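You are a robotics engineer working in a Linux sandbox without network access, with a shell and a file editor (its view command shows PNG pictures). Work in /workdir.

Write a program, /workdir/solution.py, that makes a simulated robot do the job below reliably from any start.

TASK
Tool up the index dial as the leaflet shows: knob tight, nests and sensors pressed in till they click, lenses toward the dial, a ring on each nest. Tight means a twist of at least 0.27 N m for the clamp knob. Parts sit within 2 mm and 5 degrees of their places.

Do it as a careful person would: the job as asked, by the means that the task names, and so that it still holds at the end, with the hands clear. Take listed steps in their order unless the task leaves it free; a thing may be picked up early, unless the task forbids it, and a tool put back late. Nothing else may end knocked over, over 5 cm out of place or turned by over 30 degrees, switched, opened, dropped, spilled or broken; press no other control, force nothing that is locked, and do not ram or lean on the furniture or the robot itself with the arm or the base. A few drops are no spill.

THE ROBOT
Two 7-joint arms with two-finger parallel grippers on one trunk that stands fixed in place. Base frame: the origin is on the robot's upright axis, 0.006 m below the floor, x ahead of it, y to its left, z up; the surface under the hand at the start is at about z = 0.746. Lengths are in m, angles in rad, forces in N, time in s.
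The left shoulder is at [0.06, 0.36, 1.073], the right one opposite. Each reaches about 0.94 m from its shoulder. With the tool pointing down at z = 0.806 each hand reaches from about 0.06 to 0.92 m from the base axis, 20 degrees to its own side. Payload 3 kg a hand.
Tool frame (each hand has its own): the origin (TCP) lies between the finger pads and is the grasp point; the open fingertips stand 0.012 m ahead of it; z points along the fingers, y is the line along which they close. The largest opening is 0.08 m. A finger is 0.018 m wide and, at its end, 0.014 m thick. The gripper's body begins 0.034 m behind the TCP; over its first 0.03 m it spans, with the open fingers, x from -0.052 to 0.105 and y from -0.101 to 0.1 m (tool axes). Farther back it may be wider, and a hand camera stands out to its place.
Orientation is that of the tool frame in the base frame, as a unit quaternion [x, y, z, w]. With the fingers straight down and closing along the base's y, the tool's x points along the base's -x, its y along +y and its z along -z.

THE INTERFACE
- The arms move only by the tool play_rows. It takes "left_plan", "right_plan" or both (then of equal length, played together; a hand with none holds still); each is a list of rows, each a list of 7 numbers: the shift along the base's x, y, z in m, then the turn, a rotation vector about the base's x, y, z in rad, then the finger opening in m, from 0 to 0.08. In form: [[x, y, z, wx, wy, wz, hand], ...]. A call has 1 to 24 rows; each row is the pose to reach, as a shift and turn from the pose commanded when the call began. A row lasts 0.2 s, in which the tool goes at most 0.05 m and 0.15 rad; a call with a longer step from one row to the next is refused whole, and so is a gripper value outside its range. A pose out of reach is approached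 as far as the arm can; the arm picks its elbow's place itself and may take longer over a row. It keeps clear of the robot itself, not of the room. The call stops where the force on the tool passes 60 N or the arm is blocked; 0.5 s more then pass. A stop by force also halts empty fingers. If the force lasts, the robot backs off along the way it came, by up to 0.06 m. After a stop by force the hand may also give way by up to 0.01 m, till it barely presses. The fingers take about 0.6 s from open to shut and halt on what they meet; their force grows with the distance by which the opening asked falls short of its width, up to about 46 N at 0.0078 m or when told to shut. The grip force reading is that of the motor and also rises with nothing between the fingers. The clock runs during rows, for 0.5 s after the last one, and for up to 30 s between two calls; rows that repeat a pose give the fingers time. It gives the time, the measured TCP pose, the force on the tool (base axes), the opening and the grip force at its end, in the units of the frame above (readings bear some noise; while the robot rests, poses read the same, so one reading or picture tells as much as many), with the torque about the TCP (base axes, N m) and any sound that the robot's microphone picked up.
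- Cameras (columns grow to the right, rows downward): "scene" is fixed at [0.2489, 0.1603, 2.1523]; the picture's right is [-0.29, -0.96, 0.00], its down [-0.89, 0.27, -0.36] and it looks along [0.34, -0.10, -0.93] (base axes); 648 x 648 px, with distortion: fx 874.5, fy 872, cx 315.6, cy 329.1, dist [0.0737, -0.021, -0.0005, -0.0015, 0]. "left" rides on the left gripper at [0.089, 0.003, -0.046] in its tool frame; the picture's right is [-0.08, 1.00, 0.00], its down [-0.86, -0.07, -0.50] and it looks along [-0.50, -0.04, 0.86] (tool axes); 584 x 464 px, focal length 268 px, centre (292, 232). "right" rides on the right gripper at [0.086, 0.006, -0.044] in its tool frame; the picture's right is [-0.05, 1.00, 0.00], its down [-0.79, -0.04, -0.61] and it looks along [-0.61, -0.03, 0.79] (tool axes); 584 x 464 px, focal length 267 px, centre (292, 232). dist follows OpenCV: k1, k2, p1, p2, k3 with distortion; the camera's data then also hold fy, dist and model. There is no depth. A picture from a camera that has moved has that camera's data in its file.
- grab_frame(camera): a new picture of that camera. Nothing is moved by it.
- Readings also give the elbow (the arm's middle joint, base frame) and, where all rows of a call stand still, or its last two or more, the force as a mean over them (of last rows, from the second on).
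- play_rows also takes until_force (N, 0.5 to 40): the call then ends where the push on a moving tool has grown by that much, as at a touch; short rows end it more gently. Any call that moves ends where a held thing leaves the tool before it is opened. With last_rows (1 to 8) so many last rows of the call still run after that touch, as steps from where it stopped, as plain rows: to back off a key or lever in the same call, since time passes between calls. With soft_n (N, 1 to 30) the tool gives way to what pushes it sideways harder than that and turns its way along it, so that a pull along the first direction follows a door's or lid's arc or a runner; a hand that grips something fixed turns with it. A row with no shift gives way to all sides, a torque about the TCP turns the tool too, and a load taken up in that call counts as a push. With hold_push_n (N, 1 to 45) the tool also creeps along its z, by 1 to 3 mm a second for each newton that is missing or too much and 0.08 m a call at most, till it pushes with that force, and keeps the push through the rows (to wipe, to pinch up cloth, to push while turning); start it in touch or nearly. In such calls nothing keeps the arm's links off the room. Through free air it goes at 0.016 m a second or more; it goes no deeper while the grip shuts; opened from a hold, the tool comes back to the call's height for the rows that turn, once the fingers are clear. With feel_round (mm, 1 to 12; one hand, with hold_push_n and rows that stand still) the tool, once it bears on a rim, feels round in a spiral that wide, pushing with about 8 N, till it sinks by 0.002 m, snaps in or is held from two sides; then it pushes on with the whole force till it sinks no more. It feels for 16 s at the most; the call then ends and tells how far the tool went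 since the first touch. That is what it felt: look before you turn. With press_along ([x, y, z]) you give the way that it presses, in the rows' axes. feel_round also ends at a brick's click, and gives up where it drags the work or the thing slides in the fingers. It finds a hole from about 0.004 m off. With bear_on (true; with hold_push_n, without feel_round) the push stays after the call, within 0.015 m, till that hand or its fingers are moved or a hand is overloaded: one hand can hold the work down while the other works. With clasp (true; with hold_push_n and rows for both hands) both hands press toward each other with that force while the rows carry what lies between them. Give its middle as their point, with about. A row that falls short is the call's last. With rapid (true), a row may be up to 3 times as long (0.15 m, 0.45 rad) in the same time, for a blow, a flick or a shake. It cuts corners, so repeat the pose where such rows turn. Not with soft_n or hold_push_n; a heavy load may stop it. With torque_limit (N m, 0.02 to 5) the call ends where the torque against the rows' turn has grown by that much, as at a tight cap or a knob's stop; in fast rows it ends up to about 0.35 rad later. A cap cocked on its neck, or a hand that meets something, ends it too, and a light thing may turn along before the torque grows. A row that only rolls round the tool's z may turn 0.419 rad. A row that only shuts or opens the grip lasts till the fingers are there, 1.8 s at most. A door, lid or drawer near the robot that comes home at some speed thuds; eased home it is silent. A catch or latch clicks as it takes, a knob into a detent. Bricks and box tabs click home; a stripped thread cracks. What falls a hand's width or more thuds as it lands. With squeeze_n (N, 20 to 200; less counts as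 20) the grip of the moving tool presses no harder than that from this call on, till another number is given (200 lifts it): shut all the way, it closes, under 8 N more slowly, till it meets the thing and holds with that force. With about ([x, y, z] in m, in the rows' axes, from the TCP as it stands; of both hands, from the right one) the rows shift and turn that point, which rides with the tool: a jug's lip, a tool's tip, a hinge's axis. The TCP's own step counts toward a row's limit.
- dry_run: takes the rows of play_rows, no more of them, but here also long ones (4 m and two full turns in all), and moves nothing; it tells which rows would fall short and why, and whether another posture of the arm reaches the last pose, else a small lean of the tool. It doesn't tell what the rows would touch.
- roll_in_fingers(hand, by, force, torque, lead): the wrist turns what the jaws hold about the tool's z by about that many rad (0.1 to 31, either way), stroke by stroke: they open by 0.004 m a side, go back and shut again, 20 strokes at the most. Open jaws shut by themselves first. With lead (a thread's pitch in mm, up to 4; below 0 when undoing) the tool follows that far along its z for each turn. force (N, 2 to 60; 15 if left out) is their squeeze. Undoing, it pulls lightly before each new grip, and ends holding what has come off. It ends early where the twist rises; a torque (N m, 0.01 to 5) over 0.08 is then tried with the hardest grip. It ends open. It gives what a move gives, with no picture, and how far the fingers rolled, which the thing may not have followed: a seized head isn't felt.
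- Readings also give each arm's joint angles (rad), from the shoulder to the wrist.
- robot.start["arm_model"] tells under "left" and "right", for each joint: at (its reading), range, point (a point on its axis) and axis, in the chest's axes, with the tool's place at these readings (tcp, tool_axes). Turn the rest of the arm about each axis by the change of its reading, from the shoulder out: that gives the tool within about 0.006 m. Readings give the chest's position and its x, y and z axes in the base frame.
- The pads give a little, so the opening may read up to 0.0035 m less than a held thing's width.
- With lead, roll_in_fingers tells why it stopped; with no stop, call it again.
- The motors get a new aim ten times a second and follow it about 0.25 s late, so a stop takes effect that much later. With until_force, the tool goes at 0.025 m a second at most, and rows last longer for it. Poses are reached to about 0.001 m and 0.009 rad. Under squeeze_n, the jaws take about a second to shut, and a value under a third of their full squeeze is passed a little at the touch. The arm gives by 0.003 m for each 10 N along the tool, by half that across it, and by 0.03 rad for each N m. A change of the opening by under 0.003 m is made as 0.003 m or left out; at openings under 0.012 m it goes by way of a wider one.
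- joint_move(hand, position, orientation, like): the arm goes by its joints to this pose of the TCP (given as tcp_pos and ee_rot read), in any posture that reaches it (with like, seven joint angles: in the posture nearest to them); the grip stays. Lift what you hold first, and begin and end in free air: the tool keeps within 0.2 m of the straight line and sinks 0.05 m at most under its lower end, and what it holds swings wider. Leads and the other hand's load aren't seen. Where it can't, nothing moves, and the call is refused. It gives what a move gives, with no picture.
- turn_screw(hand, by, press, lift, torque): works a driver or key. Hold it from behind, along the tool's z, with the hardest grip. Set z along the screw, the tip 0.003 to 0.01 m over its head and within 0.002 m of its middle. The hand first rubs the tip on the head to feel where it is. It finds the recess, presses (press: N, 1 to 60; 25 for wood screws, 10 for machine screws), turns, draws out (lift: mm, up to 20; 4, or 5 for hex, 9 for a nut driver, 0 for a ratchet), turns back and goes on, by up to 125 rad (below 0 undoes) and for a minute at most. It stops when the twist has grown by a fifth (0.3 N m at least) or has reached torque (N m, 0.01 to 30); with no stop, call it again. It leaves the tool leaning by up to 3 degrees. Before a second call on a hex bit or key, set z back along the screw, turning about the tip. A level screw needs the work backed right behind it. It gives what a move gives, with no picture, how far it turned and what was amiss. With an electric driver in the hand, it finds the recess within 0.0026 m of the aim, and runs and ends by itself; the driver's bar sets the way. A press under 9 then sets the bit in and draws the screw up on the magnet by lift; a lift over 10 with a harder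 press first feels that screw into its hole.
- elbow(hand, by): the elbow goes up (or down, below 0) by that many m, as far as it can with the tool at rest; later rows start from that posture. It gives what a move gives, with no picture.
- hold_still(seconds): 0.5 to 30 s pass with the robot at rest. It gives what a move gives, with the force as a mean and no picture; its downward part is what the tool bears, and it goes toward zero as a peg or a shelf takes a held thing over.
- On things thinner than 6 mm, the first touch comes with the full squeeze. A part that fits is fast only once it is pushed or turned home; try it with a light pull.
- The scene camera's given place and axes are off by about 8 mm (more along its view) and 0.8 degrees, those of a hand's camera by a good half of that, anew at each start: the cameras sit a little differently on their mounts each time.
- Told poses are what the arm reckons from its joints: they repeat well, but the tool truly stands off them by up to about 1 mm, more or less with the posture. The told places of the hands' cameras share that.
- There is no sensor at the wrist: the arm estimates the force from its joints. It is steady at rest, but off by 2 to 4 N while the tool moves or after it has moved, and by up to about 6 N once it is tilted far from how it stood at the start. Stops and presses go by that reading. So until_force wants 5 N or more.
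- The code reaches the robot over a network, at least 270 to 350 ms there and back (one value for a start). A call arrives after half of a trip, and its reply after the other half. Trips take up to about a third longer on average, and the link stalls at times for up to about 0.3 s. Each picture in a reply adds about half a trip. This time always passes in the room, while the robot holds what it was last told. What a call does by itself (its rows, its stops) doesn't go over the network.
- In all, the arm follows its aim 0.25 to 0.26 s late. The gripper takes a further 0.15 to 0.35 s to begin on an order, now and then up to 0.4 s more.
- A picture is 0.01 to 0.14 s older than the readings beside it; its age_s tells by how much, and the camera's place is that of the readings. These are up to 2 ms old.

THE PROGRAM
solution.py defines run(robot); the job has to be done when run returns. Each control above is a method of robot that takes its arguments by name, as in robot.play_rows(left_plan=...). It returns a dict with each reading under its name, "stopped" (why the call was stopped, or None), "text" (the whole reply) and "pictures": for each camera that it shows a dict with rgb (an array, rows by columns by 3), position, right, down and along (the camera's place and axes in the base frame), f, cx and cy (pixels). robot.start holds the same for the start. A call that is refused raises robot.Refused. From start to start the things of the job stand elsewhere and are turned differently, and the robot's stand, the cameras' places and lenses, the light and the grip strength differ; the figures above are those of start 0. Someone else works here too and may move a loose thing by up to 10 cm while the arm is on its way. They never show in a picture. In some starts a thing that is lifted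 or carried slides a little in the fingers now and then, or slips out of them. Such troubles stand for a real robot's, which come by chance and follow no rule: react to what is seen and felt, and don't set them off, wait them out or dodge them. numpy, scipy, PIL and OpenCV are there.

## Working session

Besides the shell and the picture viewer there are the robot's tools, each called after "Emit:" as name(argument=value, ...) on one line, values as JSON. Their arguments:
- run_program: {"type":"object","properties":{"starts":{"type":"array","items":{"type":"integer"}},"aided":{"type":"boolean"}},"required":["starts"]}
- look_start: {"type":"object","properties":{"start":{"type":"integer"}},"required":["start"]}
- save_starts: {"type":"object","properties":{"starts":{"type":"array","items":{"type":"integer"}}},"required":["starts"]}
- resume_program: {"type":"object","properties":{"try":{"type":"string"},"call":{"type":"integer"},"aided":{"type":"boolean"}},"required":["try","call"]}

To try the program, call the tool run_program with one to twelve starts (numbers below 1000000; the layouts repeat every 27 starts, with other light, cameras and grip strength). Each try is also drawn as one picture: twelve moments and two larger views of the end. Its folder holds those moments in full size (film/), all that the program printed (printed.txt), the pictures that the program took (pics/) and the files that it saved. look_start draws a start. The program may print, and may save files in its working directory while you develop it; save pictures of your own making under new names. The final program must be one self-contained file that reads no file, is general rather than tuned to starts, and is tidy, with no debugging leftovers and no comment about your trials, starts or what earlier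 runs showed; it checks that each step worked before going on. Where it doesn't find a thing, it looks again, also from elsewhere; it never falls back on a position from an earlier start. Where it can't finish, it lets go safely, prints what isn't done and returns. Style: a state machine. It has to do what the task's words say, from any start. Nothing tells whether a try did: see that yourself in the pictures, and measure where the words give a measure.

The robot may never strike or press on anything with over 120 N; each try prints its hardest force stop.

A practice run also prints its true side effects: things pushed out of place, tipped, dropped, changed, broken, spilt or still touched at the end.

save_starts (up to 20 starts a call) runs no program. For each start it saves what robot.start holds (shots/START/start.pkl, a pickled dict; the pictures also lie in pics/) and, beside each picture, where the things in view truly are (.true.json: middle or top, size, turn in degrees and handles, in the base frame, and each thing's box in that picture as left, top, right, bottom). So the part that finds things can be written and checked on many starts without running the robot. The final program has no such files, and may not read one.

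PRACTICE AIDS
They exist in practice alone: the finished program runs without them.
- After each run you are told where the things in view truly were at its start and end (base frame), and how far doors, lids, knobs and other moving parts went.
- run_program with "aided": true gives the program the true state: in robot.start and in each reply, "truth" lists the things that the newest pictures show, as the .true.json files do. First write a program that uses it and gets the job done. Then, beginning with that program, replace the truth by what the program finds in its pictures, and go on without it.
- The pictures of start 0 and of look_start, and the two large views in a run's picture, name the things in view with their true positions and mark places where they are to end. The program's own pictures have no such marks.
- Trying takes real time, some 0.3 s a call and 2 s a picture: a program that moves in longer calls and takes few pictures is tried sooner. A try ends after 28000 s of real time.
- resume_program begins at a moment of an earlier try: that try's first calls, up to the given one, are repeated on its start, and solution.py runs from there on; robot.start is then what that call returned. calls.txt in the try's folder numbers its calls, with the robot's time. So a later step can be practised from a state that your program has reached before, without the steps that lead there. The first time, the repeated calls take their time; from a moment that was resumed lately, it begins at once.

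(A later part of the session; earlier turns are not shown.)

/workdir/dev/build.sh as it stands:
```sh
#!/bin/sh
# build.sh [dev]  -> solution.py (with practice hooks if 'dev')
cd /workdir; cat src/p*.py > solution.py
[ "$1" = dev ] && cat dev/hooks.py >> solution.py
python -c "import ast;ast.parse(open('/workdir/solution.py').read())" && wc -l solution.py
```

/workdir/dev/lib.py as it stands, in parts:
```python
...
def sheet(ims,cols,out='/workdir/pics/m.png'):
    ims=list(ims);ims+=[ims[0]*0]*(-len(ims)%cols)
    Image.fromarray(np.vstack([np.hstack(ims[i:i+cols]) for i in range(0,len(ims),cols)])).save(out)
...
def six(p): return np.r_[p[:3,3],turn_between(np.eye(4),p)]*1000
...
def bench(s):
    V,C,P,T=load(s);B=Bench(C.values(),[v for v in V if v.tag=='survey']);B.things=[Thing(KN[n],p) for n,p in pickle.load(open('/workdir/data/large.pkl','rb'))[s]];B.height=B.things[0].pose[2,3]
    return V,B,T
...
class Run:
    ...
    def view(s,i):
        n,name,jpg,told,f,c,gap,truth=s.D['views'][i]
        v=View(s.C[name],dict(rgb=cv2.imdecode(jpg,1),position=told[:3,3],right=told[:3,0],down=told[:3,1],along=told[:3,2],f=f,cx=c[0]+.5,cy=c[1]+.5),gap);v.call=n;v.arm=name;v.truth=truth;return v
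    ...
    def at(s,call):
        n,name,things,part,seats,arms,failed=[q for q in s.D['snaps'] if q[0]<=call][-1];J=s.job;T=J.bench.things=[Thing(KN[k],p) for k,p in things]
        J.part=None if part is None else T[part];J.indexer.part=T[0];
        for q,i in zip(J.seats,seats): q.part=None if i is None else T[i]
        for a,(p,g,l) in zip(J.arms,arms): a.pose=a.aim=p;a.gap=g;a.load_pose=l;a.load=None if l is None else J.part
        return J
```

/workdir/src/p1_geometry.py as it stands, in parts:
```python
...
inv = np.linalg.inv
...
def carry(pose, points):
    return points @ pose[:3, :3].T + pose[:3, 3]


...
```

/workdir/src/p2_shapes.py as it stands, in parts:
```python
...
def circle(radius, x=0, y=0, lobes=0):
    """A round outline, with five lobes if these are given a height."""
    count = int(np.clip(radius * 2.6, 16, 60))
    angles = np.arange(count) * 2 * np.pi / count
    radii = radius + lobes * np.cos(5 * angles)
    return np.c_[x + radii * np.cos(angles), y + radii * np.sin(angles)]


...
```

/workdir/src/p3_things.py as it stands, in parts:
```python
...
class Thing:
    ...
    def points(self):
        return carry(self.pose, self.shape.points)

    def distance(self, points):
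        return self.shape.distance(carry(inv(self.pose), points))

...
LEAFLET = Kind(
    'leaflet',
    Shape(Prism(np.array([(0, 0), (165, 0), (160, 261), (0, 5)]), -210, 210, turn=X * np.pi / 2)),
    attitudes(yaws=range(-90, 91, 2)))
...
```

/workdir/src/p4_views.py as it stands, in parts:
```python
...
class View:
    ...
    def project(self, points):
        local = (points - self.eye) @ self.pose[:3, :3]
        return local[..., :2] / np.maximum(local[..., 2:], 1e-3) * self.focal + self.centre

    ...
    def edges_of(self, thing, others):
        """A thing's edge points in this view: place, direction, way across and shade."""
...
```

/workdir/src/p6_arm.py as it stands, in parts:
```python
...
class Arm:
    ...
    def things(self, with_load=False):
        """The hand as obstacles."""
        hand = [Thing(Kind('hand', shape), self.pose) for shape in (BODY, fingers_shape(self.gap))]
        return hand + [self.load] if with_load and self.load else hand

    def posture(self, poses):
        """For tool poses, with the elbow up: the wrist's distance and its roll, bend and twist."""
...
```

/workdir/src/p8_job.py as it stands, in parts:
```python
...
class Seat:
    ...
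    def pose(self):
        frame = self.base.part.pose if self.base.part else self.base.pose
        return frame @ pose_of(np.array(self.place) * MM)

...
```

```bash
cd /workdir/dev && timeout 570 python t17.py "range(54,81)" | cut -c1-420
```

```text
54 CLEAR sensor 2.9>inf rp3.3(0,0,w24+11) CLEAR sensor inf>inf NONE! CLEAR nest 0.5>1.3 rp0.7(0,0,w38+20) se:rh4.7(15,60,w24+20) se:NONE!
55 CLEAR sensor 3.3>inf lp4.3(30,30,w16+11) CLEAR nest inf>inf NONE! CLEAR nest 0.8>2.5 lp1.3(15,15,w38+20)[6s] se:rh4.4(15,61,w24+20)[4s] se:lh4.6(15,72,w16+20) ne:NONE!
56 CLEAR sensor 0.9>1.9 lp1.3(0,0,w24+11) CLEAR nest 0.4>1.5 lp0.8(0,0,w38+20)[4s] CLEAR nest 0.6>1.9 rp1.1(16,15,w38+20) do:li2.7(30,30,w14+20) se:lh4.2(15,52,w24+20) se:lh4.9(0,52,w24+20)
57 CLEAR sensor inf>inf NONE! CLEAR washer 0.9>1.7 rp1.4(0,0,w34+20) CLEAR nest inf>inf NONE! CLEAR nest 0.8>2.1 lp1.3(0,0,w22+20)[4s] se:lh8.8(15,47,w44+20) se:NONE! ne:NONE!
58 CLEAR nest 0.6>1.5 rp1.1(15,15,w38+20)[9s] se:lh4.5(15,52,w24+20) se:rp9.1(0,0,w24+20) ne:ri1.9(0,0,w22+20)[4s]
59 CLEAR sensor inf>inf NONE! CLEAR nest 0.7>1.6 lp1.0(0,0,w38+20)[4s] kn:lp4.5(15,15,w38+20) se:rh10.3(15,32,w44+20) se:NONE! ri:ri1.7(15,15,w32+20)[3s]
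60 CLEAR nest 0.6>2.5 lp1.1(15,15,w38+20)[6s] CLEAR dowel 0.4>2.4 lp0.8(0,0,w14+20)[4s] kn:lp4.4(15,15,w38+20) se:lh4.3(0,32,w24+20) se:rh4.6(15,60,w24+20) ne:ri2.0(15,15,w22+20)[5s]
61 CLEAR sensor inf>inf NONE! CLEAR sensor 2.3>inf lp2.6(0,0,w24+20) CLEAR nest 0.7>1.6 lp1.5(15,15,w38+20)[4s] do:li2.8(30,30,w14+20) se:lh4.4(15,57,w24+20) se:NONE!
62 CLEAR sensor 3.4>inf rp3.9(15,15,w44+20) CLEAR nest 0.7>2.0 lp1.2(16,15,w38+20) se:rh4.1(15,52,w24+20) se:lh5.5(15,32,w24+20) ri:ri1.9(15,15,w32+11)[6s] ri:ri1.0(0,0,w32+20)[4s]
63 CLEAR sensor inf>inf NONE! CLEAR dowel 1.1>5.0 rp1.7(0,0,w14+20)[6s] wa:li2.7(15,15,w34+20) se:rh5.0(30,60,w24+20) se:NONE! ne:ri2.3(15,15,w22+20)[4s] ri:ri1.9(15,15,w32+20)[4s]
64 CLEAR sensor 0.5>2.1 lp0.9(0,0,w24+20) CLEAR nest 0.6>2.1 lp1.1(15,15,w38+20)[5s] wa:li2.8(15,15,w34+20) kn:lp4.6(15,15,w38+20) se:lh4.1(15,52,w24+20) se:lh4.2(15,52,w24+20)
65 CLEAR sensor inf>inf NONE! se:lh4.7(15,60,w24+20) se:NONE! ne:li2.4(15,15,w22+20)[3s]
66 CLEAR nest 0.7>1.6 rp1.4(15,15,w38+20)[8s] CLEAR nest 0.8>2.7 lp1.2(8,0,w22+20) wa:li2.7(15,15,w34+20) kn:lp5.2(15,15,w38+20) se:li3.7(35,30,w24+20) se:lp8.5(15,15,w24+20)
67 CLEAR sensor 4.0>inf lp5.0(30,30,w16+20) CLEAR sensor 0.6>1.9 rp1.4(0,0,w24+20) CLEAR nest 0.9>2.8 lp1.3(8,0,w22+20)[3s] se:li3.5(45,45,w16+20) se:rh4.1(15,52,w24+20)
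68 CLEAR sensor 0.7>2.1 lp1.4(0,0,w24+20) se:rh4.5(30,80,w24+20) se:rh4.6(0,32,w24+20) ne:li2.7(15,15,w22+20)[3s]
69 CLEAR sensor 0.7>2.0 lp1.6(15,15,w24+20) CLEAR nest 0.7>2.4 lp1.3(17,15,w38+20) wa:li2.8(15,15,w34+20) se:lh4.2(15,52,w24+20) se:rh4.4(15,52,w24+20) ne:li2.7(8,30,w22+20) ri:ri1.5(15,15,w32+20)[3s]
70 CLEAR nest 0.7>2.3 lp1.0(8,0,w38+20)[4s] wa:li2.8(0,0,w34+20) se:lh4.5(15,52,w24+20) se:rh7.4(0,47,w24+20)
71 CLEAR sensor 2.2>5.3 rp2.6(0,0,w44+20) CLEAR nest 0.5>2.4 lp1.0(15,15,w38+20)[5s] se:lh4.2(15,52,w24+20) se:lh4.6(0,52,w24+20)
72 CLEAR nest 0.9>2.4 lp1.2(8,0,w22+20)[3s] CLEAR dowel 0.4>2.1 rp0.9(15,15,w14+20)[4s] wa:li2.9(15,15,w34+20) se:lh4.5(30,80,w24+20) se:lh7.8(0,32,w24+20) ne:li2.0(15,15,w22+20)[3s]
73 CLEAR dowel 0.6>2.9 lp1.0(0,0,w14+20)[4s] do:li4.2(30,30,w14+20) se:lh4.1(15,57,w24+20) se:lh4.5(0,52,w24+20)
75 CLEAR sensor 2.2>inf lp2.6(0,0,w44+20) CLEAR nest inf>inf NONE! CLEAR nest 1.5>3.1 rp2.0(15,15,w22+20)[5s] CLEAR nest 0.3>1.4 rp0.7(0,0,w38+20)[4s] se:lh4.3(0,52,w24+20) se:lh4.3(15,52,w24+20) ne:ri1.8(0,0,w22+20)[3s] ne:NONE!
74 CLEAR nest 0.6>2.5 rp1.2(15,15,w38+20)[7s] wa:ri2.9(15,15,w34+20) se:rh5.5(0,32,w24+20)[6s] se:rh6.5(0,72,w24+11)[5s]
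76 CLEAR sensor 1.4>inf rp2.0(14,0,w24+20) CLEAR nest 0.5>1.4 lp1.0(0,0,w38+20) wa:li2.7(15,15,w34+20) kn:lp4.5(15,15,w38+20) se:lh4.2(15,72,w24+20) se:rh4.2(15,72,w24+20)
77 CLEAR sensor 4.6>inf rp5.2(27,15,w44+20) CLEAR nest 0.9>2.5 lp1.3(7,0,w22+20) kn:lp4.5(15,15,w38+20) se:lh4.4(15,52,w24+20)[5s] se:rh8.0(0,40,w44+20)[6s] ne:ri2.4(15,15,w22+20)[4s] ne:ri2.8(30,30,w22+20)
78 CLEAR sensor 4.3>inf lp4.8(15,15,w44+20) CLEAR nest 0.5>1.5 rp0.8(0,0,w38+20)[5s] kn:lp4.7(15,15,w38+20) se:lh4.4(0,32,w24+20)[5s] se:lh8.7(0,40,w44+20)[5s] ne:ri2.8(30,30,w22+20)
79 CLEAR sensor inf>inf NONE! se:lh5.8(15,52,w24+20) se:NONE! ne:ri2.2(15,15,w22+20)[5s]
80 wa:li2.7(15,15,w34+20) se:lh4.2(15,52,w24+20) se:lh4.8(30,63,w24+20) ne:ri1.5(0,0,w22+20)[3s]
```

```bash
cd /workdir && dev/build.sh dev
```

```text
2192 solution.py
```

Emit:
run_program(starts=[54,55,57,59,74,80], aided=true)

```text
start 54: the program ran to its end; ended at 1994 s after 867 calls; force stops 0; side effects: none; picture: runs/015_start54/film.png
truly, at the start (base frame, m): dial plate middle [0.808, 0.199, 0.759], turned -4.0 degrees; pull dowel middle [0.536, 0.341, 0.765], turned 19.0 degrees; pull dowel middle [0.806, 0.373, 0.765], turned -74.0 degrees; thick washer middle [0.535, 0.215, 0.75], turned 172.0 degrees; sample ring middle [0.743, -0.137, 0.765], turned -110.0 degrees; sample ring middle [0.802, -0.143, 0.765], turned -9.0 degrees; sample ring middle [0.737, -0.195, 0.765], turned 175.0 degrees; sample ring middle [0.797, -0.2, 0.765], turned -82.0 degrees; sample ring middle [0.732, -0.253, 0.765], turned -100.0 degrees; sample ring middle [0.792, -0.258, 0.765], turned -27.0 degrees; ring sensor middle [0.697, -0.093, 0.754], turned 54.0 degrees; ring sensor middle [0.841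, -0.07, 0.76], turned 75.0 degrees; clamp knob middle [0.571, 0.398, 0.76], turned -9.0 degrees; ring nest middle [0.588, -0.362, 0.763], turned -170.0 degrees; ring nest middle [0.882, -0.195, 0.763], turned 142.0 degrees; ring nest middle [0.561, -0.014, 0.763], turned -48.0 degrees
truly, at the end (base frame, m): dial plate middle [0.694, 0.008, 0.823], turned -90.0 degrees; pull dowel middle [0.653, 0.008, 0.819], turned 53.0 degrees; pull dowel middle [0.733, 0.009, 0.819], turned -50.0 degrees; thick washer middle [0.694, 0.008, 0.84], turned 144.0 degrees; sample ring middle [0.756, 0.045, 0.838], turned -165.0 degrees; sample ring middle [0.693, 0.081, 0.838], turned -18.0 degrees; sample ring middle [0.631, 0.044, 0.838], turned -114.0 degrees; sample ring middle [0.631, -0.028, 0.838], turned -79.0 degrees; sample ring middle [0.694, -0.063, 0.838], turned -70.0 degrees; sample ring middle [0.756, -0.028, 0.838], turned 23.0 degrees; ring sensor middle [0.812, -0.028, 0.826], turned -91.0 degrees; ring sensor middle [0.811, 0.048, 0.826], turned -90.0 degrees; clamp knob middle [0.694, 0.007, 0.859], turned -80.0 degrees; ring nest middle [0.631, 0.044, 0.827], turned -110.0 degrees; ring nest middle [0.694, -0.064, 0.827], turned -96.0 degrees; ring nest middle [0.756, 0.045, 0.827], turned -153.0 degrees
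Trouble in "choose": no nest was found
Trouble in "choose": no nest was found
Trouble in "choose": no nest was found
Trouble in "choose": no nest was found
Trouble in "choose": no nest was found
Trouble in "choose": no nest was found
The index dial is tooled up.

start 55: the program ran to its end; ended at 1249 s after 525 calls; force stops 0; side effects: none; picture: runs/015_start55/film.png
truly, at the start (base frame, m): dial plate middle [0.759, 0.204, 0.752], turned 177.0 degrees; pull dowel middle [0.502, 0.026, 0.758], turned -87.0 degrees; pull dowel middle [0.512, -0.045, 0.758], turned 86.0 degrees; thick washer middle [0.622, 0.169, 0.744], turned 113.0 degrees; sample ring middle [0.715, -0.175, 0.759], turned -47.0 degrees; sample ring middle [0.774, -0.178, 0.759], turned -151.0 degrees; sample ring middle [0.711, -0.233, 0.759], turned -48.0 degrees; sample ring middle [0.771, -0.236, 0.759], turned -9.0 degrees; sample ring middle [0.707, -0.291, 0.759], turned 107.0 degrees; sample ring middle [0.767, -0.294, 0.759], turned -93.0 degrees; ring sensor middle [0.569, -0.042, 0.751], turned 143.0 degrees; ring sensor middle [0.488, 0.299, 0.747], turned -140.0 degrees; clamp knob middle [0.76, 0.353, 0.754], turned 129.0 degrees; ring nest middle [0.558, 0.005, 0.756], turned 73.0 degrees; ring nest middle [0.876, -0.039, 0.756], turned 113.0 degrees; ring nest middle [0.788, -0.374, 0.756], turned 116.0 degrees
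truly, at the end (base frame, m): dial plate middle [0.662, -0.02, 0.816], turned 93.0 degrees; pull dowel middle [0.502, 0.026, 0.758], turned -87.0 degrees; pull dowel middle [0.512, -0.045, 0.758], turned 86.0 degrees; thick washer middle [0.622, 0.169, 0.744], turned 113.0 degrees; sample ring middle [0.715, -0.175, 0.759], turned -47.0 degrees; sample ring middle [0.774, -0.178, 0.759], turned -151.0 degrees; sample ring middle [0.711, -0.233, 0.759], turned -48.0 degrees; sample ring middle [0.771, -0.236, 0.759], turned -9.0 degrees; sample ring middle [0.707, -0.291, 0.759], turned 107.0 degrees; sample ring middle [0.767, -0.294, 0.759], turned -93.0 degrees; ring sensor middle [0.621, 0.24, 0.751], turned -119.0 degrees; ring sensor middle [0.488, 0.299, 0.747], turned -140.0 degrees; clamp knob middle [0.76, 0.353, 0.754], turned 129.0 degrees; ring nest middle [0.681, 0.345, 0.756], turned 61.0 degrees; ring nest middle [0.868, -0.137, 0.756], turned 112.0 degrees; ring nest middle [0.788, -0.374, 0.756], turned 116.0 degrees
Trouble in "pick": the nest is not where it was
Trouble in "check": the dowel holes do not line up
Trouble in "choose": no dial plate was found
Trouble in "choose": no dial plate was found
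Trouble in "choose": no dial plate was found
Trouble in "choose": no dial plate was found
Trouble in "choose": no dial plate was found
Trouble in "choose": no dial plate was found
Trouble in "choose": no dial plate was found
Trouble in "choose": no dial plate was found
Not fitted: 1 x dial plate, 2 x dowel, 1 x washer, 1 x knob, 2 x sensor, 6 x nest, 6 x ring

start 57: the program ran to its end; ended at 1750 s after 798 calls; force stops 0; side effects: none; picture: runs/015_start57/film.png
truly, at the start (base frame, m): dial plate middle [0.769, 0.296, 0.748], turned -80.0 degrees; pull dowel middle [0.88, 0.435, 0.754], turned 118.0 degrees; pull dowel middle [0.642, 0.227, 0.754], turned 36.0 degrees; thick washer middle [0.541, 0.119, 0.74], turned -136.0 degrees; sample ring middle [0.762, -0.121, 0.755], turned 13.0 degrees; sample ring middle [0.816, -0.146, 0.755], turned -115.0 degrees; sample ring middle [0.738, -0.174, 0.755], turned -145.0 degrees; sample ring middle [0.792, -0.199, 0.755], turned -26.0 degrees; sample ring middle [0.713, -0.226, 0.755], turned 141.0 degrees; sample ring middle [0.768, -0.252, 0.755], turned -115.0 degrees; ring sensor middle [0.865, 0.141, 0.743], turned -7.0 degrees; ring sensor middle [0.644, -0.024, 0.753], turned 83.0 degrees; clamp knob middle [0.505, 0.187, 0.75], turned -41.0 degrees; ring nest middle [0.701, -0.338, 0.753], turned -22.0 degrees; ring nest middle [0.706, -0.052, 0.753], turned 173.0 degrees; ring nest middle [0.863, 0.051, 0.753], turned 22.0 degrees
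truly, at the end (base frame, m): dial plate middle [0.668, 0.048, 0.812], turned -89.0 degrees; pull dowel middle [0.628, 0.048, 0.808], turned -44.0 degrees; pull dowel middle [0.709, 0.048, 0.808], turned 87.0 degrees; thick washer middle [0.669, 0.049, 0.83], turned -122.0 degrees; sample ring middle [0.731, 0.085, 0.828], turned -35.0 degrees; sample ring middle [0.605, 0.083, 0.828], turned -59.0 degrees; sample ring middle [0.668, 0.12, 0.828], turned -104.0 degrees; sample ring middle [0.669, -0.023, 0.828], turned -14.0 degrees; sample ring middle [0.607, 0.012, 0.828], turned 168.0 degrees; sample ring middle [0.731, 0.013, 0.828], turned -58.0 degrees; ring sensor middle [0.787, 0.01, 0.815], turned -90.0 degrees; ring sensor middle [0.787, 0.086, 0.815], turned -90.0 degrees; clamp knob middle [0.668, 0.047, 0.849], turned -109.0 degrees; ring nest middle [0.669, -0.024, 0.817], turned 11.0 degrees; ring nest middle [0.731, 0.013, 0.817], turned 162.0 degrees; ring nest middle [0.668, 0.12, 0.817], turned -138.0 degrees
Trouble in "pick": the hand met something on its way to the sensor
Trouble in "pick": the left arm was stopped in row 15 (left hand): the arm was blocked (forearm on something outside); the commanded pose is now the measured one
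Trouble in "pick": the left arm was stopped in row 16 (left hand): the arm was blocked; the commanded pose is now the measured one
Trouble in "pick": the left hand did not get hold of the nest
The index dial is tooled up.

start 59: the program ran to its end; ended at 1553 s after 673 calls; force stops 0; side effects: none; picture: runs/015_start59/film.png
truly, at the start (base frame, m): dial plate middle [0.523, 0.209, 0.744], turned 172.0 degrees; pull dowel middle [0.319, 0.204, 0.749], turned 135.0 degrees; pull dowel middle [0.673, 0.239, 0.749], turned 65.0 degrees; thick washer middle [0.303, 0.113, 0.735], turned 1.0 degrees; sample ring middle [0.53, -0.165, 0.75], turned 83.0 degrees; sample ring middle [0.587, -0.184, 0.75], turned -73.0 degrees; sample ring middle [0.511, -0.22, 0.75], turned -173.0 degrees; sample ring middle [0.568, -0.239, 0.75], turned -150.0 degrees; sample ring middle [0.493, -0.275, 0.75], turned -108.0 degrees; sample ring middle [0.55, -0.294, 0.75], turned -30.0 degrees; ring sensor middle [0.305, 0.01, 0.738], turned 166.0 degrees; ring sensor middle [0.424, -0.142, 0.738], turned 105.0 degrees; clamp knob middle [0.51, 0.416, 0.745], turned -72.0 degrees; ring nest middle [0.297, -0.11, 0.748], turned 70.0 degrees; ring nest middle [0.632, -0.054, 0.748], turned -156.0 degrees; ring nest middle [0.493, -0.39, 0.748], turned 140.0 degrees
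truly, at the end (base frame, m): dial plate middle [0.45, -0.044, 0.808], turned 85.0 degrees; pull dowel middle [0.489, -0.047, 0.804], turned 144.0 degrees; pull dowel middle [0.41, -0.04, 0.804], turned 100.0 degrees; thick washer middle [0.449, -0.043, 0.825], turned -44.0 degrees; sample ring middle [0.514, -0.012, 0.823], turned 135.0 degrees; sample ring middle [0.456, 0.028, 0.823], turned -97.0 degrees; sample ring middle [0.39, -0.003, 0.823], turned -126.0 degrees; sample ring middle [0.444, -0.116, 0.823], turned -162.0 degrees; sample ring middle [0.385, -0.075, 0.823], turned -159.0 degrees; sample ring middle [0.509, -0.084, 0.823], turned -46.0 degrees; ring sensor middle [0.564, -0.091, 0.811], turned -94.0 degrees; ring sensor middle [0.57, -0.015, 0.811], turned -95.0 degrees; clamp knob middle [0.448, -0.044, 0.844], turned -176.0 degrees; ring nest middle [0.39, -0.003, 0.812], turned 7.0 degrees; ring nest middle [0.515, -0.013, 0.812], turned -99.0 degrees; ring nest middle [0.384, -0.075, 0.812], turned 177.0 degrees
Trouble in "pick": the nest is not where it was
The index dial is tooled up.

start 74: the program ran to its end; ended at 1705 s after 767 calls; force stops 0; side effects: none; picture: runs/015_start74/film.png
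truly, at the start (base frame, m): dial plate middle [0.535, 0.13, 0.753], turned -105.0 degrees; pull dowel middle [0.456, 0.27, 0.759], turned -168.0 degrees; pull dowel middle [0.375, 0.028, 0.759], turned 10.0 degrees; thick washer middle [0.324, -0.022, 0.744], turned 105.0 degrees; sample ring middle [0.555, -0.239, 0.759], turned -136.0 degrees; sample ring middle [0.615, -0.234, 0.759], turned -86.0 degrees; sample ring middle [0.56, -0.297, 0.759], turned -45.0 degrees; sample ring middle [0.62, -0.292, 0.759], turned 86.0 degrees; sample ring middle [0.564, -0.355, 0.759], turned -159.0 degrees; sample ring middle [0.624, -0.35, 0.759], turned 75.0 degrees; ring sensor middle [0.381, 0.346, 0.748], turned 71.0 degrees; ring sensor middle [0.38, 0.262, 0.748], turned 14.0 degrees; clamp knob middle [0.526, 0.371, 0.754], turned 74.0 degrees; ring nest middle [0.33, -0.074, 0.757], turned -1.0 degrees; ring nest middle [0.406, -0.454, 0.757], turned -99.0 degrees; ring nest middle [0.642, -0.474, 0.757], turned -110.0 degrees
truly, at the end (base frame, m): dial plate middle [0.467, -0.08, 0.817], turned -86.0 degrees; pull dowel middle [0.507, -0.077, 0.813], turned 114.0 degrees; pull dowel middle [0.427, -0.083, 0.813], turned -69.0 degrees; thick washer middle [0.466, -0.08, 0.834], turned 22.0 degrees; sample ring middle [0.408, -0.12, 0.832], turned -36.0 degrees; sample ring middle [0.473, -0.152, 0.833], turned -81.0 degrees; sample ring middle [0.532, -0.11, 0.833], turned 24.0 degrees; sample ring middle [0.527, -0.039, 0.833], turned -132.0 degrees; sample ring middle [0.462, -0.008, 0.832], turned -131.0 degrees; sample ring middle [0.402, -0.048, 0.832], turned 150.0 degrees; ring sensor middle [0.582, -0.032, 0.82], turned -85.0 degrees; ring sensor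 middle [0.588, -0.108, 0.82], turned -86.0 degrees; clamp knob middle [0.468, -0.081, 0.853], turned -50.0 degrees; ring nest middle [0.473, -0.151, 0.822], turned 60.0 degrees; ring nest middle [0.462, -0.008, 0.822], turned -41.0 degrees; ring nest middle [0.532, -0.111, 0.822], turned -37.0 degrees
Trouble in "press": the dowel did not go home
Trouble in "choose": there is no way to move the dowel
Trouble in "pick": the nest left the left hand
Trouble in "insert": the ring did not go all the way down
The index dial is tooled up.

start 80: the program ran to its end; ended at 1435 s after 639 calls; force stops 1, the hardest at 60 N; side effects: none; picture: runs/015_start80/film.png
truly, at the start (base frame, m): dial plate middle [0.595, 0.158, 0.744], turned -63.0 degrees; pull dowel middle [0.424, 0.032, 0.749], turned -80.0 degrees; pull dowel middle [0.444, 0.315, 0.749], turned -31.0 degrees; thick washer middle [0.531, 0.334, 0.735], turned -153.0 degrees; sample ring middle [0.577, -0.184, 0.75], turned -86.0 degrees; sample ring middle [0.637, -0.18, 0.75], turned 117.0 degrees; sample ring middle [0.581, -0.242, 0.75], turned 135.0 degrees; sample ring middle [0.641, -0.238, 0.75], turned -139.0 degrees; sample ring middle [0.585, -0.3, 0.75], turned -86.0 degrees; sample ring middle [0.645, -0.296, 0.75], turned 21.0 degrees; ring sensor middle [0.384, 0.302, 0.738], turned -101.0 degrees; ring sensor middle [0.566, 0.346, 0.738], turned 32.0 degrees; clamp knob middle [0.69, 0.334, 0.745], turned -73.0 degrees; ring nest middle [0.729, -0.092, 0.748], turned -83.0 degrees; ring nest middle [0.377, -0.279, 0.748], turned 101.0 degrees; ring nest middle [0.542, -0.418, 0.748], turned -172.0 degrees
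truly, at the end (base frame, m): dial plate middle [0.535, -0.043, 0.808], turned -88.0 degrees; pull dowel middle [0.575, -0.042, 0.804], turned 168.0 degrees; pull dowel middle [0.495, -0.044, 0.804], turned -115.0 degrees; thick washer middle [0.536, -0.043, 0.825], turned 79.0 degrees; sample ring middle [0.533, 0.03, 0.823], turned -104.0 degrees; sample ring middle [0.596, -0.005, 0.823], turned 54.0 degrees; sample ring middle [0.472, -0.009, 0.823], turned -155.0 degrees; sample ring middle [0.474, -0.081, 0.823], turned -129.0 degrees; sample ring middle [0.537, -0.115, 0.823], turned -63.0 degrees; sample ring middle [0.599, -0.077, 0.823], turned 88.0 degrees; ring sensor middle [0.652, -0.001, 0.811], turned -88.0 degrees; ring sensor middle [0.654, -0.077, 0.811], turned -89.0 degrees; clamp knob middle [0.534, -0.043, 0.844], turned -156.0 degrees; ring nest middle [0.596, -0.005, 0.812], turned -40.0 degrees; ring nest middle [0.474, -0.081, 0.812], turned 110.0 degrees; ring nest middle [0.537, -0.115, 0.812], turned -77.0 degrees
Trouble in "pick": the nest is stuck
The index dial is tooled up.
```

```bash
cd /workdir; ls -la --time-style=full-iso runs | tail -12 | cut -c30-; cat > dev/lg.sh <<'E'
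#!/bin/sh
# lg.sh tag from to [width]
d=$(ls -d /workdir/runs/*$1 | tail -1)
sed 's/ | stops so far.*//' $d/log.txt | awk -F'[][ ]' "\$2>=$2 && \$2<=$3" | sed -E 's/^\[([0-9]+) [0-9]+s\] */\1 /; s/ +/ /g; s/\[ /[/g; s/ \]/]/g; s/ cpu [0-9]+//' | cut -c1-${4:-260}
E
chmod +x dev/lg.sh; for s in 54 55 57 59 74 80; do echo "== $s"; grep "TROUBLE" runs/015_start$s/log.txt | cut -c1-90 | head -4; done
```

```text
6 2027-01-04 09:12:11.039820537 +0000 011_start79
6 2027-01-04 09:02:10.775798598 +0000 011_start80
6 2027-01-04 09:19:50.847837342 +0000 012_start74
6 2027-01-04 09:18:18.547833969 +0000 012_start80
6 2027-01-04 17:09:25.692867110 +0000 013_start74
6 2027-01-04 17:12:01.868872818 +0000 014_start74
6 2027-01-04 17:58:01.772973691 +0000 015_start54
6 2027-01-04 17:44:18.208943590 +0000 015_start55
6 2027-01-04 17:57:00.732971460 +0000 015_start57
6 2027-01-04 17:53:36.448963993 +0000 015_start59
6 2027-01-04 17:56:59.236971405 +0000 015_start74
6 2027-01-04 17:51:44.408959898 +0000 015_start80
== 54
[429 1053s] !! TROUBLE Trouble('no nest was found')
[481 1156s] !! TROUBLE Trouble('no nest was found')
[528 1274s] !! TROUBLE Trouble('no nest was found')
[574 1386s] !! TROUBLE Trouble('no nest was found')
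== 55
[50 148s] !! TROUBLE Trouble('the nest is not where it was')
[134 345s] !! TROUBLE Trouble('the dowel holes do not line up')
[198 485s] !! TROUBLE Trouble('no dial plate was found')
[244 590s] !! TROUBLE Trouble('no dial plate was found')
== 57
[46 141s] !! TROUBLE Trouble('the hand met something on its way to the sensor')
[65 188s] !! TROUBLE Trouble('the left arm was stopped in row 15 (left hand): the arm was 
[88 252s] !! TROUBLE Trouble('the left arm was stopped in row 16 (left hand): the arm was 
[113 318s] !! TROUBLE Trouble('the left hand did not get hold of the nest')
== 59
[443 1108s] !! TROUBLE Trouble('the nest is not where it was')
== 74
[195 398s] !! TROUBLE Trouble('the dowel did not go home')
[226 484s] !! TROUBLE Trouble('there is no way to move the dowel')
[444 1120s] !! TROUBLE Trouble('the nest left the left hand')
[668 1527s] !! TROUBLE Trouble('the ring did not go all the way down')
== 80
[334 859s] !! TROUBLE Trouble('the nest is stuck')
```

```bash
cd /workdir && dev/lg.sh start55 115 150 200; echo; dev/lg.sh start57 30 125 210 | grep -v "== \(recover\|search\|choose\|study\)\|elbow\|stock"
```

```text
115 confirm_part dial plate v[31] share 0.63 col 0.89 moved [-0. 0.1 -0.2] [-0. 0.1 0.1] est-true [-1. 1.1 -0.6] tilt 0.2/0
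116 grip lag [-0.3 0.1 -0.1] F [-0.2 -0.7 1.4] gap 43.5
117 feel_to False lag [-0.5 -0.1 -0.6] F [-0.6 -0.9 -3.3] gap 43.5
118 == insert dial plate
120 refit_load dial plate v[32] share 0.59 col 0.90 moved [0.3 0.2 0.2] [0.1 0.1 -0.3] est-true [0. 0.4 -0.3] tilt 0.2/0
120 load best 0.70 off plan [0.3 0.4] est-true [0. 0.4 -0.3] tilt 0.2/0
120 base_shift indexer v[32] share 0.60 col 0.00 moved [-0.1 -0.4 -0.1] [-0. 0. 0.] 
122 feel_to True rel [0.4 -0.2 -0.5] lag [0.6 0.3 0.] F [1.7 0.4 -0.7] gap 43.5
125 push_down rel [0.5 -0.3 -0.8] lag [0.6 0.2 0.] F [-0.5 1.8 1.2] gap 43.5 25.5(3,1,9) 25.3(2,2,19) 25.3(-0,2,1)
127 == check dial plate
134 base_shift indexer v[33, 34, 35] share 0.56 col 0.00 moved [-0.2 0.1 -0.2] [0. 0. -0.1] 
134 is_seated dial plate v[33, 34, 35] share 0.63 col 0.98 moved [-0. -0.2 -0.2] [-0.1 -0. -1.1] est-true [-0.1 1.5 -0.2] tilt 0.1/0
134 is_seated dial plate v[33, 34, 35] share 0.62 col 0.98 moved [0. -0.1 -3.7] [0. -0. -1.1] est-true [-0. 1.6 0.4] tilt 0.0/0
134 is_seated dial plate v[33, 34, 35] share 0.19 col 0.93 moved [0.5 -0.3 -2.9] [-1.7 -1. 1.7] est-true [0.5 1.4 5.2] tilt 2.0/0
134 check dial plate v[33, 34, 35] share 0.63 col 0.98 moved [-0.7 0.3 0.3] [0. -0.2 -1.1] est-true [-0. 1.4 -0.3] tilt 0.1/0
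134 !! TROUBLE Trouble('the dowel holes do not line up')
134 == recover dial plate
136 == search dial plate
138 elbow left [0.2 0.9 0.5 1.2 -0.3 1.3 -2.9] [0.3 0.9 0.3 1.2 -0.2 1.2 -2.9]
143 elbow left [1.2 0.5 -0.5 1.8 -0.2 0.7 1.2] [1. 0.5 -0.3 1.8 -0.3 0.8 1.3]
147 elbow left [0.2 1. 0.5 1. -0.3 1.4 -2.9] [0.3 0.9 0.4 1. -0.2 1.4 -2.9]

40 sensor at [865.9 140.1 743.] tilt 90: left put_down w48 c1.1 tcp [8.7 3.2 21.1] lean 15,15 open 68 to [639.1 289. 743.8]
40 == pick sensor
44 confirm_part sensor v[16] share 0.64 col 0.91 moved [0.5 -0.1 0.2] [-0. -0.1 0.] est-true [1.3 -1. 0.2] tilt 90.0/90
46 feel_to True lag [0.2 -0.5 0.] F [-1.8 1. 2.9] gap 68.0
46 !! TROUBLE Trouble('the hand met something on its way to the sensor')
59 nest at [862.8 50.4 752.8] tilt 0: left put_down w38 c0.4 tcp [-2.1 -2.1 22.2] lean 30,30 open 58 to [620. 330. 735.8]
59 == pick nest
63 confirm_part nest v[21] share 0.62 col 0.77 moved [-1.1 0.4 0.1] [-0. -0. 0.] est-true [-1.3 -0.2 -0.1] tilt 0.0/0
65 >> play_rows the left forearm leant on something, up to 39 N | stopped in row 15 (left hand): the arm was blocked (forearm on something outside); the commanded pose is now the measured one
65 !! TROUBLE Trouble('the left arm was stopped in row 15 (left hand): the arm was blocked (forearm on something outside); the commanded pose is now the measured one')
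80 nest at [863. 50.3 752.2] tilt 0: left put_down w39 c0.7 tcp [-0.4 3. 21.2] lean 28,28 open 59 to [635. 390. 735.8]
80 == pick nest
86 confirm_part nest v[26] share 0.58 col 0.88 moved [-1.3 0.5 0.1] [-0. -0. 0.] est-true [-1.3 -0.2 -0.7] tilt 0.0/0
88 >> play_rows the left forearm leant on something, up to 19 N | stopped in row 16 (left hand): the arm was blocked; the commanded pose is now the measured one
88 !! TROUBLE Trouble('the left arm was stopped in row 16 (left hand): the arm was blocked; the commanded pose is now the measured one')
103 nest at [863. 49.9 752.2] tilt 0: left put_down w27 c1.6 tcp [-9.2 3.7 34.3] lean 21,21 open 47 to [635. 390. 735.8]
103 == pick nest
109 confirm_part nest v[31] share 0.48 col 0.96 moved [0.5 0.3 0.2] [0. 0. 0.] est-true [0.5 -0.8 -0.6] tilt 0.0/0
111 feel_to False lag [0.1 0.1 -0.8] F [-2.2 -1.4 1.] gap 47.0
113 !! TROUBLE Trouble('the left hand did not get hold of the nest')
```

```bash
cd /workdir && dev/lg.sh start74 60 300 420 | grep -v "== \(recover\|search\|choose\|study\)\|elbow\|stock\|is_seated\|confirm\|load best"
```

```text
60 refit_load washer v[18] share 0.61 col 0.86 moved [-0.1 -0.3 0.1] [-0.1 -0.3 -0.] est-true [1.6 2.2 0.9] tilt 0.6/1
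62 feel_to True lag [0.8 0.7 -0.] F [0. 0.7 0.6] gap 32.8
65 nest at [346.1 -161.4 757.7] tilt 0: right put_down w38 c0.0 tcp [-0.8 0. 16.4] lean 15,15 open 58 to [710. -390. 740.2]
65 == pick nest
71 feel_to False lag [-0. -0.1 0.1] F [0.7 0.5 -1.2] gap 57.7
73 grip lag [-0. -0.1 0.2] F [0.7 0.4 -1.2] gap 36.8
74 feel_to False lag [0.1 0.2 -0.] F [1.4 -0.5 -1.9] gap 36.8
75 == put_down nest
79 refit_load nest v[22] share 0.50 col 0.98 moved [-0.1 -0.5 0.5] [0. 0.1 -0.] 
81 feel_to True lag [0.3 0.2 -0.] F [1. 1.7 -0.3] gap 36.8
84 dial plate at [534.6 130.2 753.1] tilt 0: right insert w44 c0.1 tcp [0. 0. 23.] lean 0,0 open 64 to [467.1 -78.8 804.2]
84 == pick dial plate
90 feel_to False lag [-0.1 -0.1 -0.1] F [0. 0.3 -1.1] gap 63.8
92 grip lag [-0. -0.4 -0.1] F [0.3 0. -0.5] gap 43.8
93 feel_to False lag [-0. -0.2 -0.2] F [0.3 0.5 -5.6] gap 43.8
94 == insert dial plate
97 refit_load dial plate v[26] share 0.59 col 0.92 moved [0.1 -0. -0.1] [-0.1 0. -0.] est-true [1. 1.5 1.7] tilt 0.3/0
97 base_shift indexer v[26] share 0.15 col 0.00 moved [0. 0.6 0.1] [0. -0. 0.3] 
99 feel_to True rel [0.4 0.9 1.9] lag [0.4 0.5 0.] F [0.9 -0.1 -3.6] gap 43.8
102 push_down rel [0.4 0.8 1.7] lag [0.4 0.4 0.1] F [2.6 2.6 -4.5] gap 43.8 28.6(1,0,4) 28.4(0,1,13) 28.5(3,3,-4)
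104 == check dial plate
112 base_shift indexer v[27, 28, 29] share 0.52 col 0.00 moved [0.6 1.5 1.5] [0. -0. 0.1] 
112 check dial plate v[27, 28, 29] share 0.58 col 0.97 moved [-0. 0.2 -0.5] [0.3 0.2 0.1] est-true [0.5 2.2 1.4] tilt 0.4/0
112 dowel at [375.2 28.6 759.4] tilt 0: right insert w14 c0.6 tcp [-0. -1.6 40.8] lean 15,15 open 34 to [427.2 -82.3 794.2]
112 == pick dowel
119 feel_to False lag [-0.1 -0.3 -0.1] F [0.6 -0.7 -1.9] gap 33.9
121 grip lag [0. -0.3 0.] F [0.6 -0.6 -1.9] gap 12.8
122 feel_to False lag [0.2 0.2 -0.6] F [0.8 0.2 -2.6] gap 12.8
123 == insert dowel
126 refit_load dowel v[32] share 0.52 col 0.98 moved [0.1 0.1 0.1] [-0. 0.1 0.] est-true [1.5 2. 1.1] tilt 0.1/1
126 base_shift dial plate v[32] share 0.49 col 0.83 moved [0.3 1. 1.1] [0. -0. -0.2] est-true [0.4 2.2 1.3] tilt 0.0/0
128 feel_to True rel [1.5 1.6 13.3] lag [1.2 0.5 0.] F [0.9 0.4 0.1] gap 12.8
137 push_down rel [1. 1.7 -2.1] lag [0.1 -0.1 -0.1] F [1.2 0.8 1.4] gap 12.8 48.1(2,0,8) 46.6(2,1,12) 45.2(2,1,18) 40.0(2,2,14) 36.7(2,1,16) 35.4(2,1,22) 33.7(3,3,28) 32.9(0,0,37) 32.8(1,1,1)
139 == press dowel
143 feel_to True rel [0.9 0.1 51.5] lag [0.9 0.1 0.] F [1.2 0.3 0.3] gap 0.0
149 push_down rel [-0.8 -0.4 51.5] lag [0.1 0.4 0.3] F [1.8 1.3 2.4] gap 0.0 45.6(2,0,9) 45.5(-0,-0,21) 45.5(0,-0,31) 45.4(-0,-3,43) 45.4(-3,-1,56) 45.7(2,1,2)
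150 == check dowel
151 base_shift dial plate v[33] share 0.50 col 0.93 moved [0.5 0.9 1.1] [0. -0. -0.2] est-true [0.6 2. 1.3] tilt 0.0/0
151 dowel at [456.3 270.7 760.] tilt 0: right insert w14 c0.1 tcp [0. 0. 33.] lean 0,0 open 34 to [506.9 -75.4 794.2]
151 == pick dowel
157 feel_to False lag [0.5 -0.1 0.] F [1.2 0.1 0.2] gap 33.9
159 grip lag [0.5 -0.1 0.2] F [0.9 0.2 0.] gap 13.0
160 feel_to False lag [0.4 0. -0.2] F [1.5 0.2 -0.4] gap 13.0
161 == insert dowel
164 refit_load dowel v[36] share 0.56 col 0.95 moved [-0.7 -0.5 -0.6] [0. -0.1 0.] est-true [1.7 2.7 0.3] tilt 0.3/1
164 base_shift dial plate v[36] share 0.51 col 0.91 moved [-0.3 1. 0.5] [0. -0. -0.2] est-true [-0.2 2.2 0.7] tilt 0.0/0
166 feel_to True rel [0.7 1.5 14.5] lag [0.8 0.6 0.] F [0. 0.4 -2.4] gap 13.0
182 push_down rel [1.2 1.5 0.] lag [0.3 0.7 0.1] F [1.1 1.8 -4.6] gap 13.0 42.1(0,-0,5) 40.8(3,2,8) 40.5(2,1,12) 38.9(1,0,15) 37.8(-0,-0,18) 35.4(2,0,17) 35.4(2,1,21) 32.0(2,1,18) 29.4(1,1,18) 27.9(1,2,16) 27.7(-0,1,20) 27.7(0,0,27) 27.7(-0,2,32) 27.6(1,1,37) 27.6(-1,0,42) 27.7(1,2,-5)
184 == press dowel
188 feel_to True rel [0.3 0.8 51.6] lag [0.3 0.8 0.] F [0.8 0. 0.4] gap 0.0
195 push_down rel [-0. -0.1 51.9] lag [0.3 -0.1 0.6] F [0.2 1. 2.9] gap 0.0 45.7(1,1,9) 45.6(1,1,19) 45.6(-0,1,28) 45.5(-0,2,37) 45.5(-0,0,47) 45.5(-1,2,52) 46.1(0,1,3)
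195 !! TROUBLE Trouble('the dowel did not go home')
226 !! TROUBLE Trouble('there is no way to move the dowel')
242 == resume dowel
242 == press dowel
246 feel_to True rel [-0.1 0.6 49.4] lag [-0.1 0.5 -0.] F [-0.6 -0.4 1.1] gap 0.0
252 push_down rel [-0.5 -0.7 49.3] lag [0.2 -0.2 0.1] F [-0.4 -0.2 -0.5] gap 0.0 43.5(-1,0,10) 43.4(-1,-0,21) 43.4(-2,-1,30) 43.4(-2,-0,39) 43.4(-2,-2,47) 43.5(-0,-0,-0)
253 == check dowel
254 base_shift dial plate v[48] share 0.61 col 0.95 moved [0.2 0.3 -0.1] [-0. 0. -0.3] est-true [0.2 1.4 0.1] tilt 0.0/0
254 washer at [516.3 -434.7 744.7] tilt 0: right insert w34 c1.0 tcp [1.2 -2. 15.7] lean 15,15 open 54 to [467.1 -78.8 830.2]
254 == pick washer
260 feel_to False lag [0.3 -0.5 0.5] F [0.4 -0.6 0.6] gap 53.4
262 grip lag [0.5 0.4 0.2] F [0.4 -0.7 -0.2] gap 32.8
263 feel_to False lag [-0.3 0.3 -0.3] F [0.8 -0.8 -2.6] gap 32.8
264 == insert washer
267 refit_load washer v[51] share 0.63 col 0.91 moved [0.2 0.8 0.2] [0.1 -0.1 0.] est-true [-0.2 -0.3 0.6] tilt 0.3/0
267 base_shift dial plate v[51] share 0.54 col 0.93 moved [-0.1 -0.1 -0.3] [0. -0. -0.] est-true [0. 1.1 -0.1] tilt 0.0/0
269 feel_to True rel [0.8 0.4 0.2] lag [0.9 0.4 0.] F [-0.5 -0.5 -0.9] gap 32.8
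272 push_down rel [-0.3 -0.1 0.2] lag [-0.2 -0. 0.] F [0.1 -0.2 -1.5] gap 32.8 46.1(0,-1,8) 46.1(1,-1,16) 46.1(0,-0,-2)
274 == check washer
275 base_shift dial plate v[52] share 0.54 col 0.96 moved [0.3 0.1 -0.6] [0. -0. -0.2] est-true [0.4 1.2 -0.4] tilt 0.0/0
275 knob at [526.9 370.8 754.6] tilt 0: left insert w38 c0.1 tcp [0. 0. 28.] lean 0,0 open 58 to [467.1 -78.8 839.5]
275 == pick knob
282 feel_to False lag [-0. 0. 0.1] F [-0.2 1.8 1.1] gap 58.0
284 grip lag [-0. 0.2 0.2] F [-0.1 1.8 1.2] gap 37.4
285 feel_to False lag [-0.2 0. 0.1] F [-1.1 1. -0.4] gap 37.4
286 == insert knob
288 refit_load knob v[55] share 0.33 col 0.94 moved [0. 0.4 -0.5] [0. -0. -0.] est-true [0. 0.3 1.5] tilt 0.3/3
288 == look_at_load knob
294 refit_load knob v[56, 57, 58] share 0.38 col 0.62 moved [-0. 1.2 0.6] [-0. -0.1 -0.] est-true [-0.1 -1.8 -0.] tilt 1.9/3
294 knob at [467.8 -79.4 876.2] tilt 5: left insert w39 c0.0 tcp [-0.2 0.8 29.1] lean -,5 open 0 to [467.1 -78.8 839.5]
294 == insert knob
298 refit_load knob v[59] share 0.49 col 0.76 moved [-0.1 -0.2 0.2] [0.3 -0.1 -0.] est-true [-0.6 0.7 0.9] tilt 0.1/2
298 base_shift dial plate v[59] share 0.60 col 0.92 moved [0.4 -0. -0.2] [-0. 0. -0.4] est-true [0.5 1.1 -0.] tilt 0.0/0
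300 feel_to True rel [0.6 0.6 8.] lag [0.1 0.6 0.] F [-3.3 1.8 1.9] gap 37.4
```

```bash
cd /workdir/dev && cat > t26.py <<'E'
from lib import *
R=Run('015_start57')
for c in(46,65,88,113):
    J=R.at(c);a=J.arms[0];print(c,a.pose[:3,3],'z',a.pose[:3,2],'x',a.pose[:3,0],np.ravel(a.posture(a.pose[None])))
    for t in J.bench.things:
        for nm,h in zip('BF',a.things()):
            d=h.distance(t.points)
            if d.min()<(.06 if t.kind is LEAFLET else .006): p=t.points[d.argmin()];print('  ',nm,t.kind.name,round(d.min()*1e3,1),'tool',carry(inv(a.pose),p)*1e3,'own',carry(inv(t.pose),p)*1e3)
    print('   part in tool',carry(inv(a.pose),J.part.middle)*1e3)
Lf=[t for t in J.bench.things if t.kind is LEAFLET][0];print(six(Lf.pose))
V=[R.view(i) for i in(1,3,5,7,11,16,21,26)]
ims=[]
for v in V:
    im=v.rgb.copy()
    for t in J.bench.things[:6]:
        for p in v.project(v.edges_of(t,[])[0]): cv2.circle(im,(int(p[0]),int(p[1])),1,(255,0,0),-1)
    ims.append(cv2.resize(im[::-1,::-1],None,fx=.7,fy=.7,interpolation=cv2.INTER_AREA))
sheet(ims,4)
E
python t26.py
```

```text
46 [0.86 0.14 0.76] z [ 0.25 -0.07 -0.97] x [-0.93  0.25 -0.26] [ 0.71 -0.    0.73  0.01]
   B leaflet 37.2 tool [-90.23  50.28 -11.46] own [ 33.6  165.    58.76]
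   F leaflet 27.0 tool [-36.    70.6   34.67] own [  0. 195.   0.]
   part in tool [ 2.31  0.04 19.72]
65 [0.85 0.05 0.79] z [ 0.5   0.04 -0.86] x [0.86 0.06 0.51] [ 0.7   0.48  0.5  -2.34]
   B indexer 5.2 tool [-56.07  21.17 -51.24] own [112.86 -24.    67.5 ]
   B leaflet 58.8 tool [134.1   64.15  19.45] own [59.2  -9.   99.72]
   F leaflet 48.4 tool [52.28 91.16 60.43] own [ 11.2  -39.    22.92]
   part in tool [-10.86  -0.75  33.77]
88 [0.86 0.05 0.77] z [ 0.48 -0.01 -0.88] x [0.88 0.03 0.47] [ 0.7   0.35  0.52 -2.47]
   B leaflet 49.6 tool [129.59  54.65   6.87] own [52.8  -3.   89.48]
   F leaflet 41.0 tool [49.97 81.89 51.84] own [  4.8  -33.    12.68]
   part in tool [-6.44 -0.87 18.38]
113 [0.85 0.05 0.77] z [ 0.3  -0.19 -0.93] x [-0.92  0.2  -0.34] [ 0.71 -0.12  0.66  0.05]
   B indexer 5.6 tool [ 68.41  17.38 -59.93] own [109.    48.18  63.75]
   B leaflet 37.1 tool [-57.61 136.62   0.63] own [ 17.6  171.    33.16]
   F leaflet 39.0 tool [-47.96  49.68  43.72] own [ 0. 81.  0.]
   F nest -7.0 tool [ 0.36 -7.04  3.65] own [-10.05  -3.66  31.08]
   part in tool [-3.37  0.79 18.89]
[924.42   2.65 738.66   0.     0.     1.86]
```

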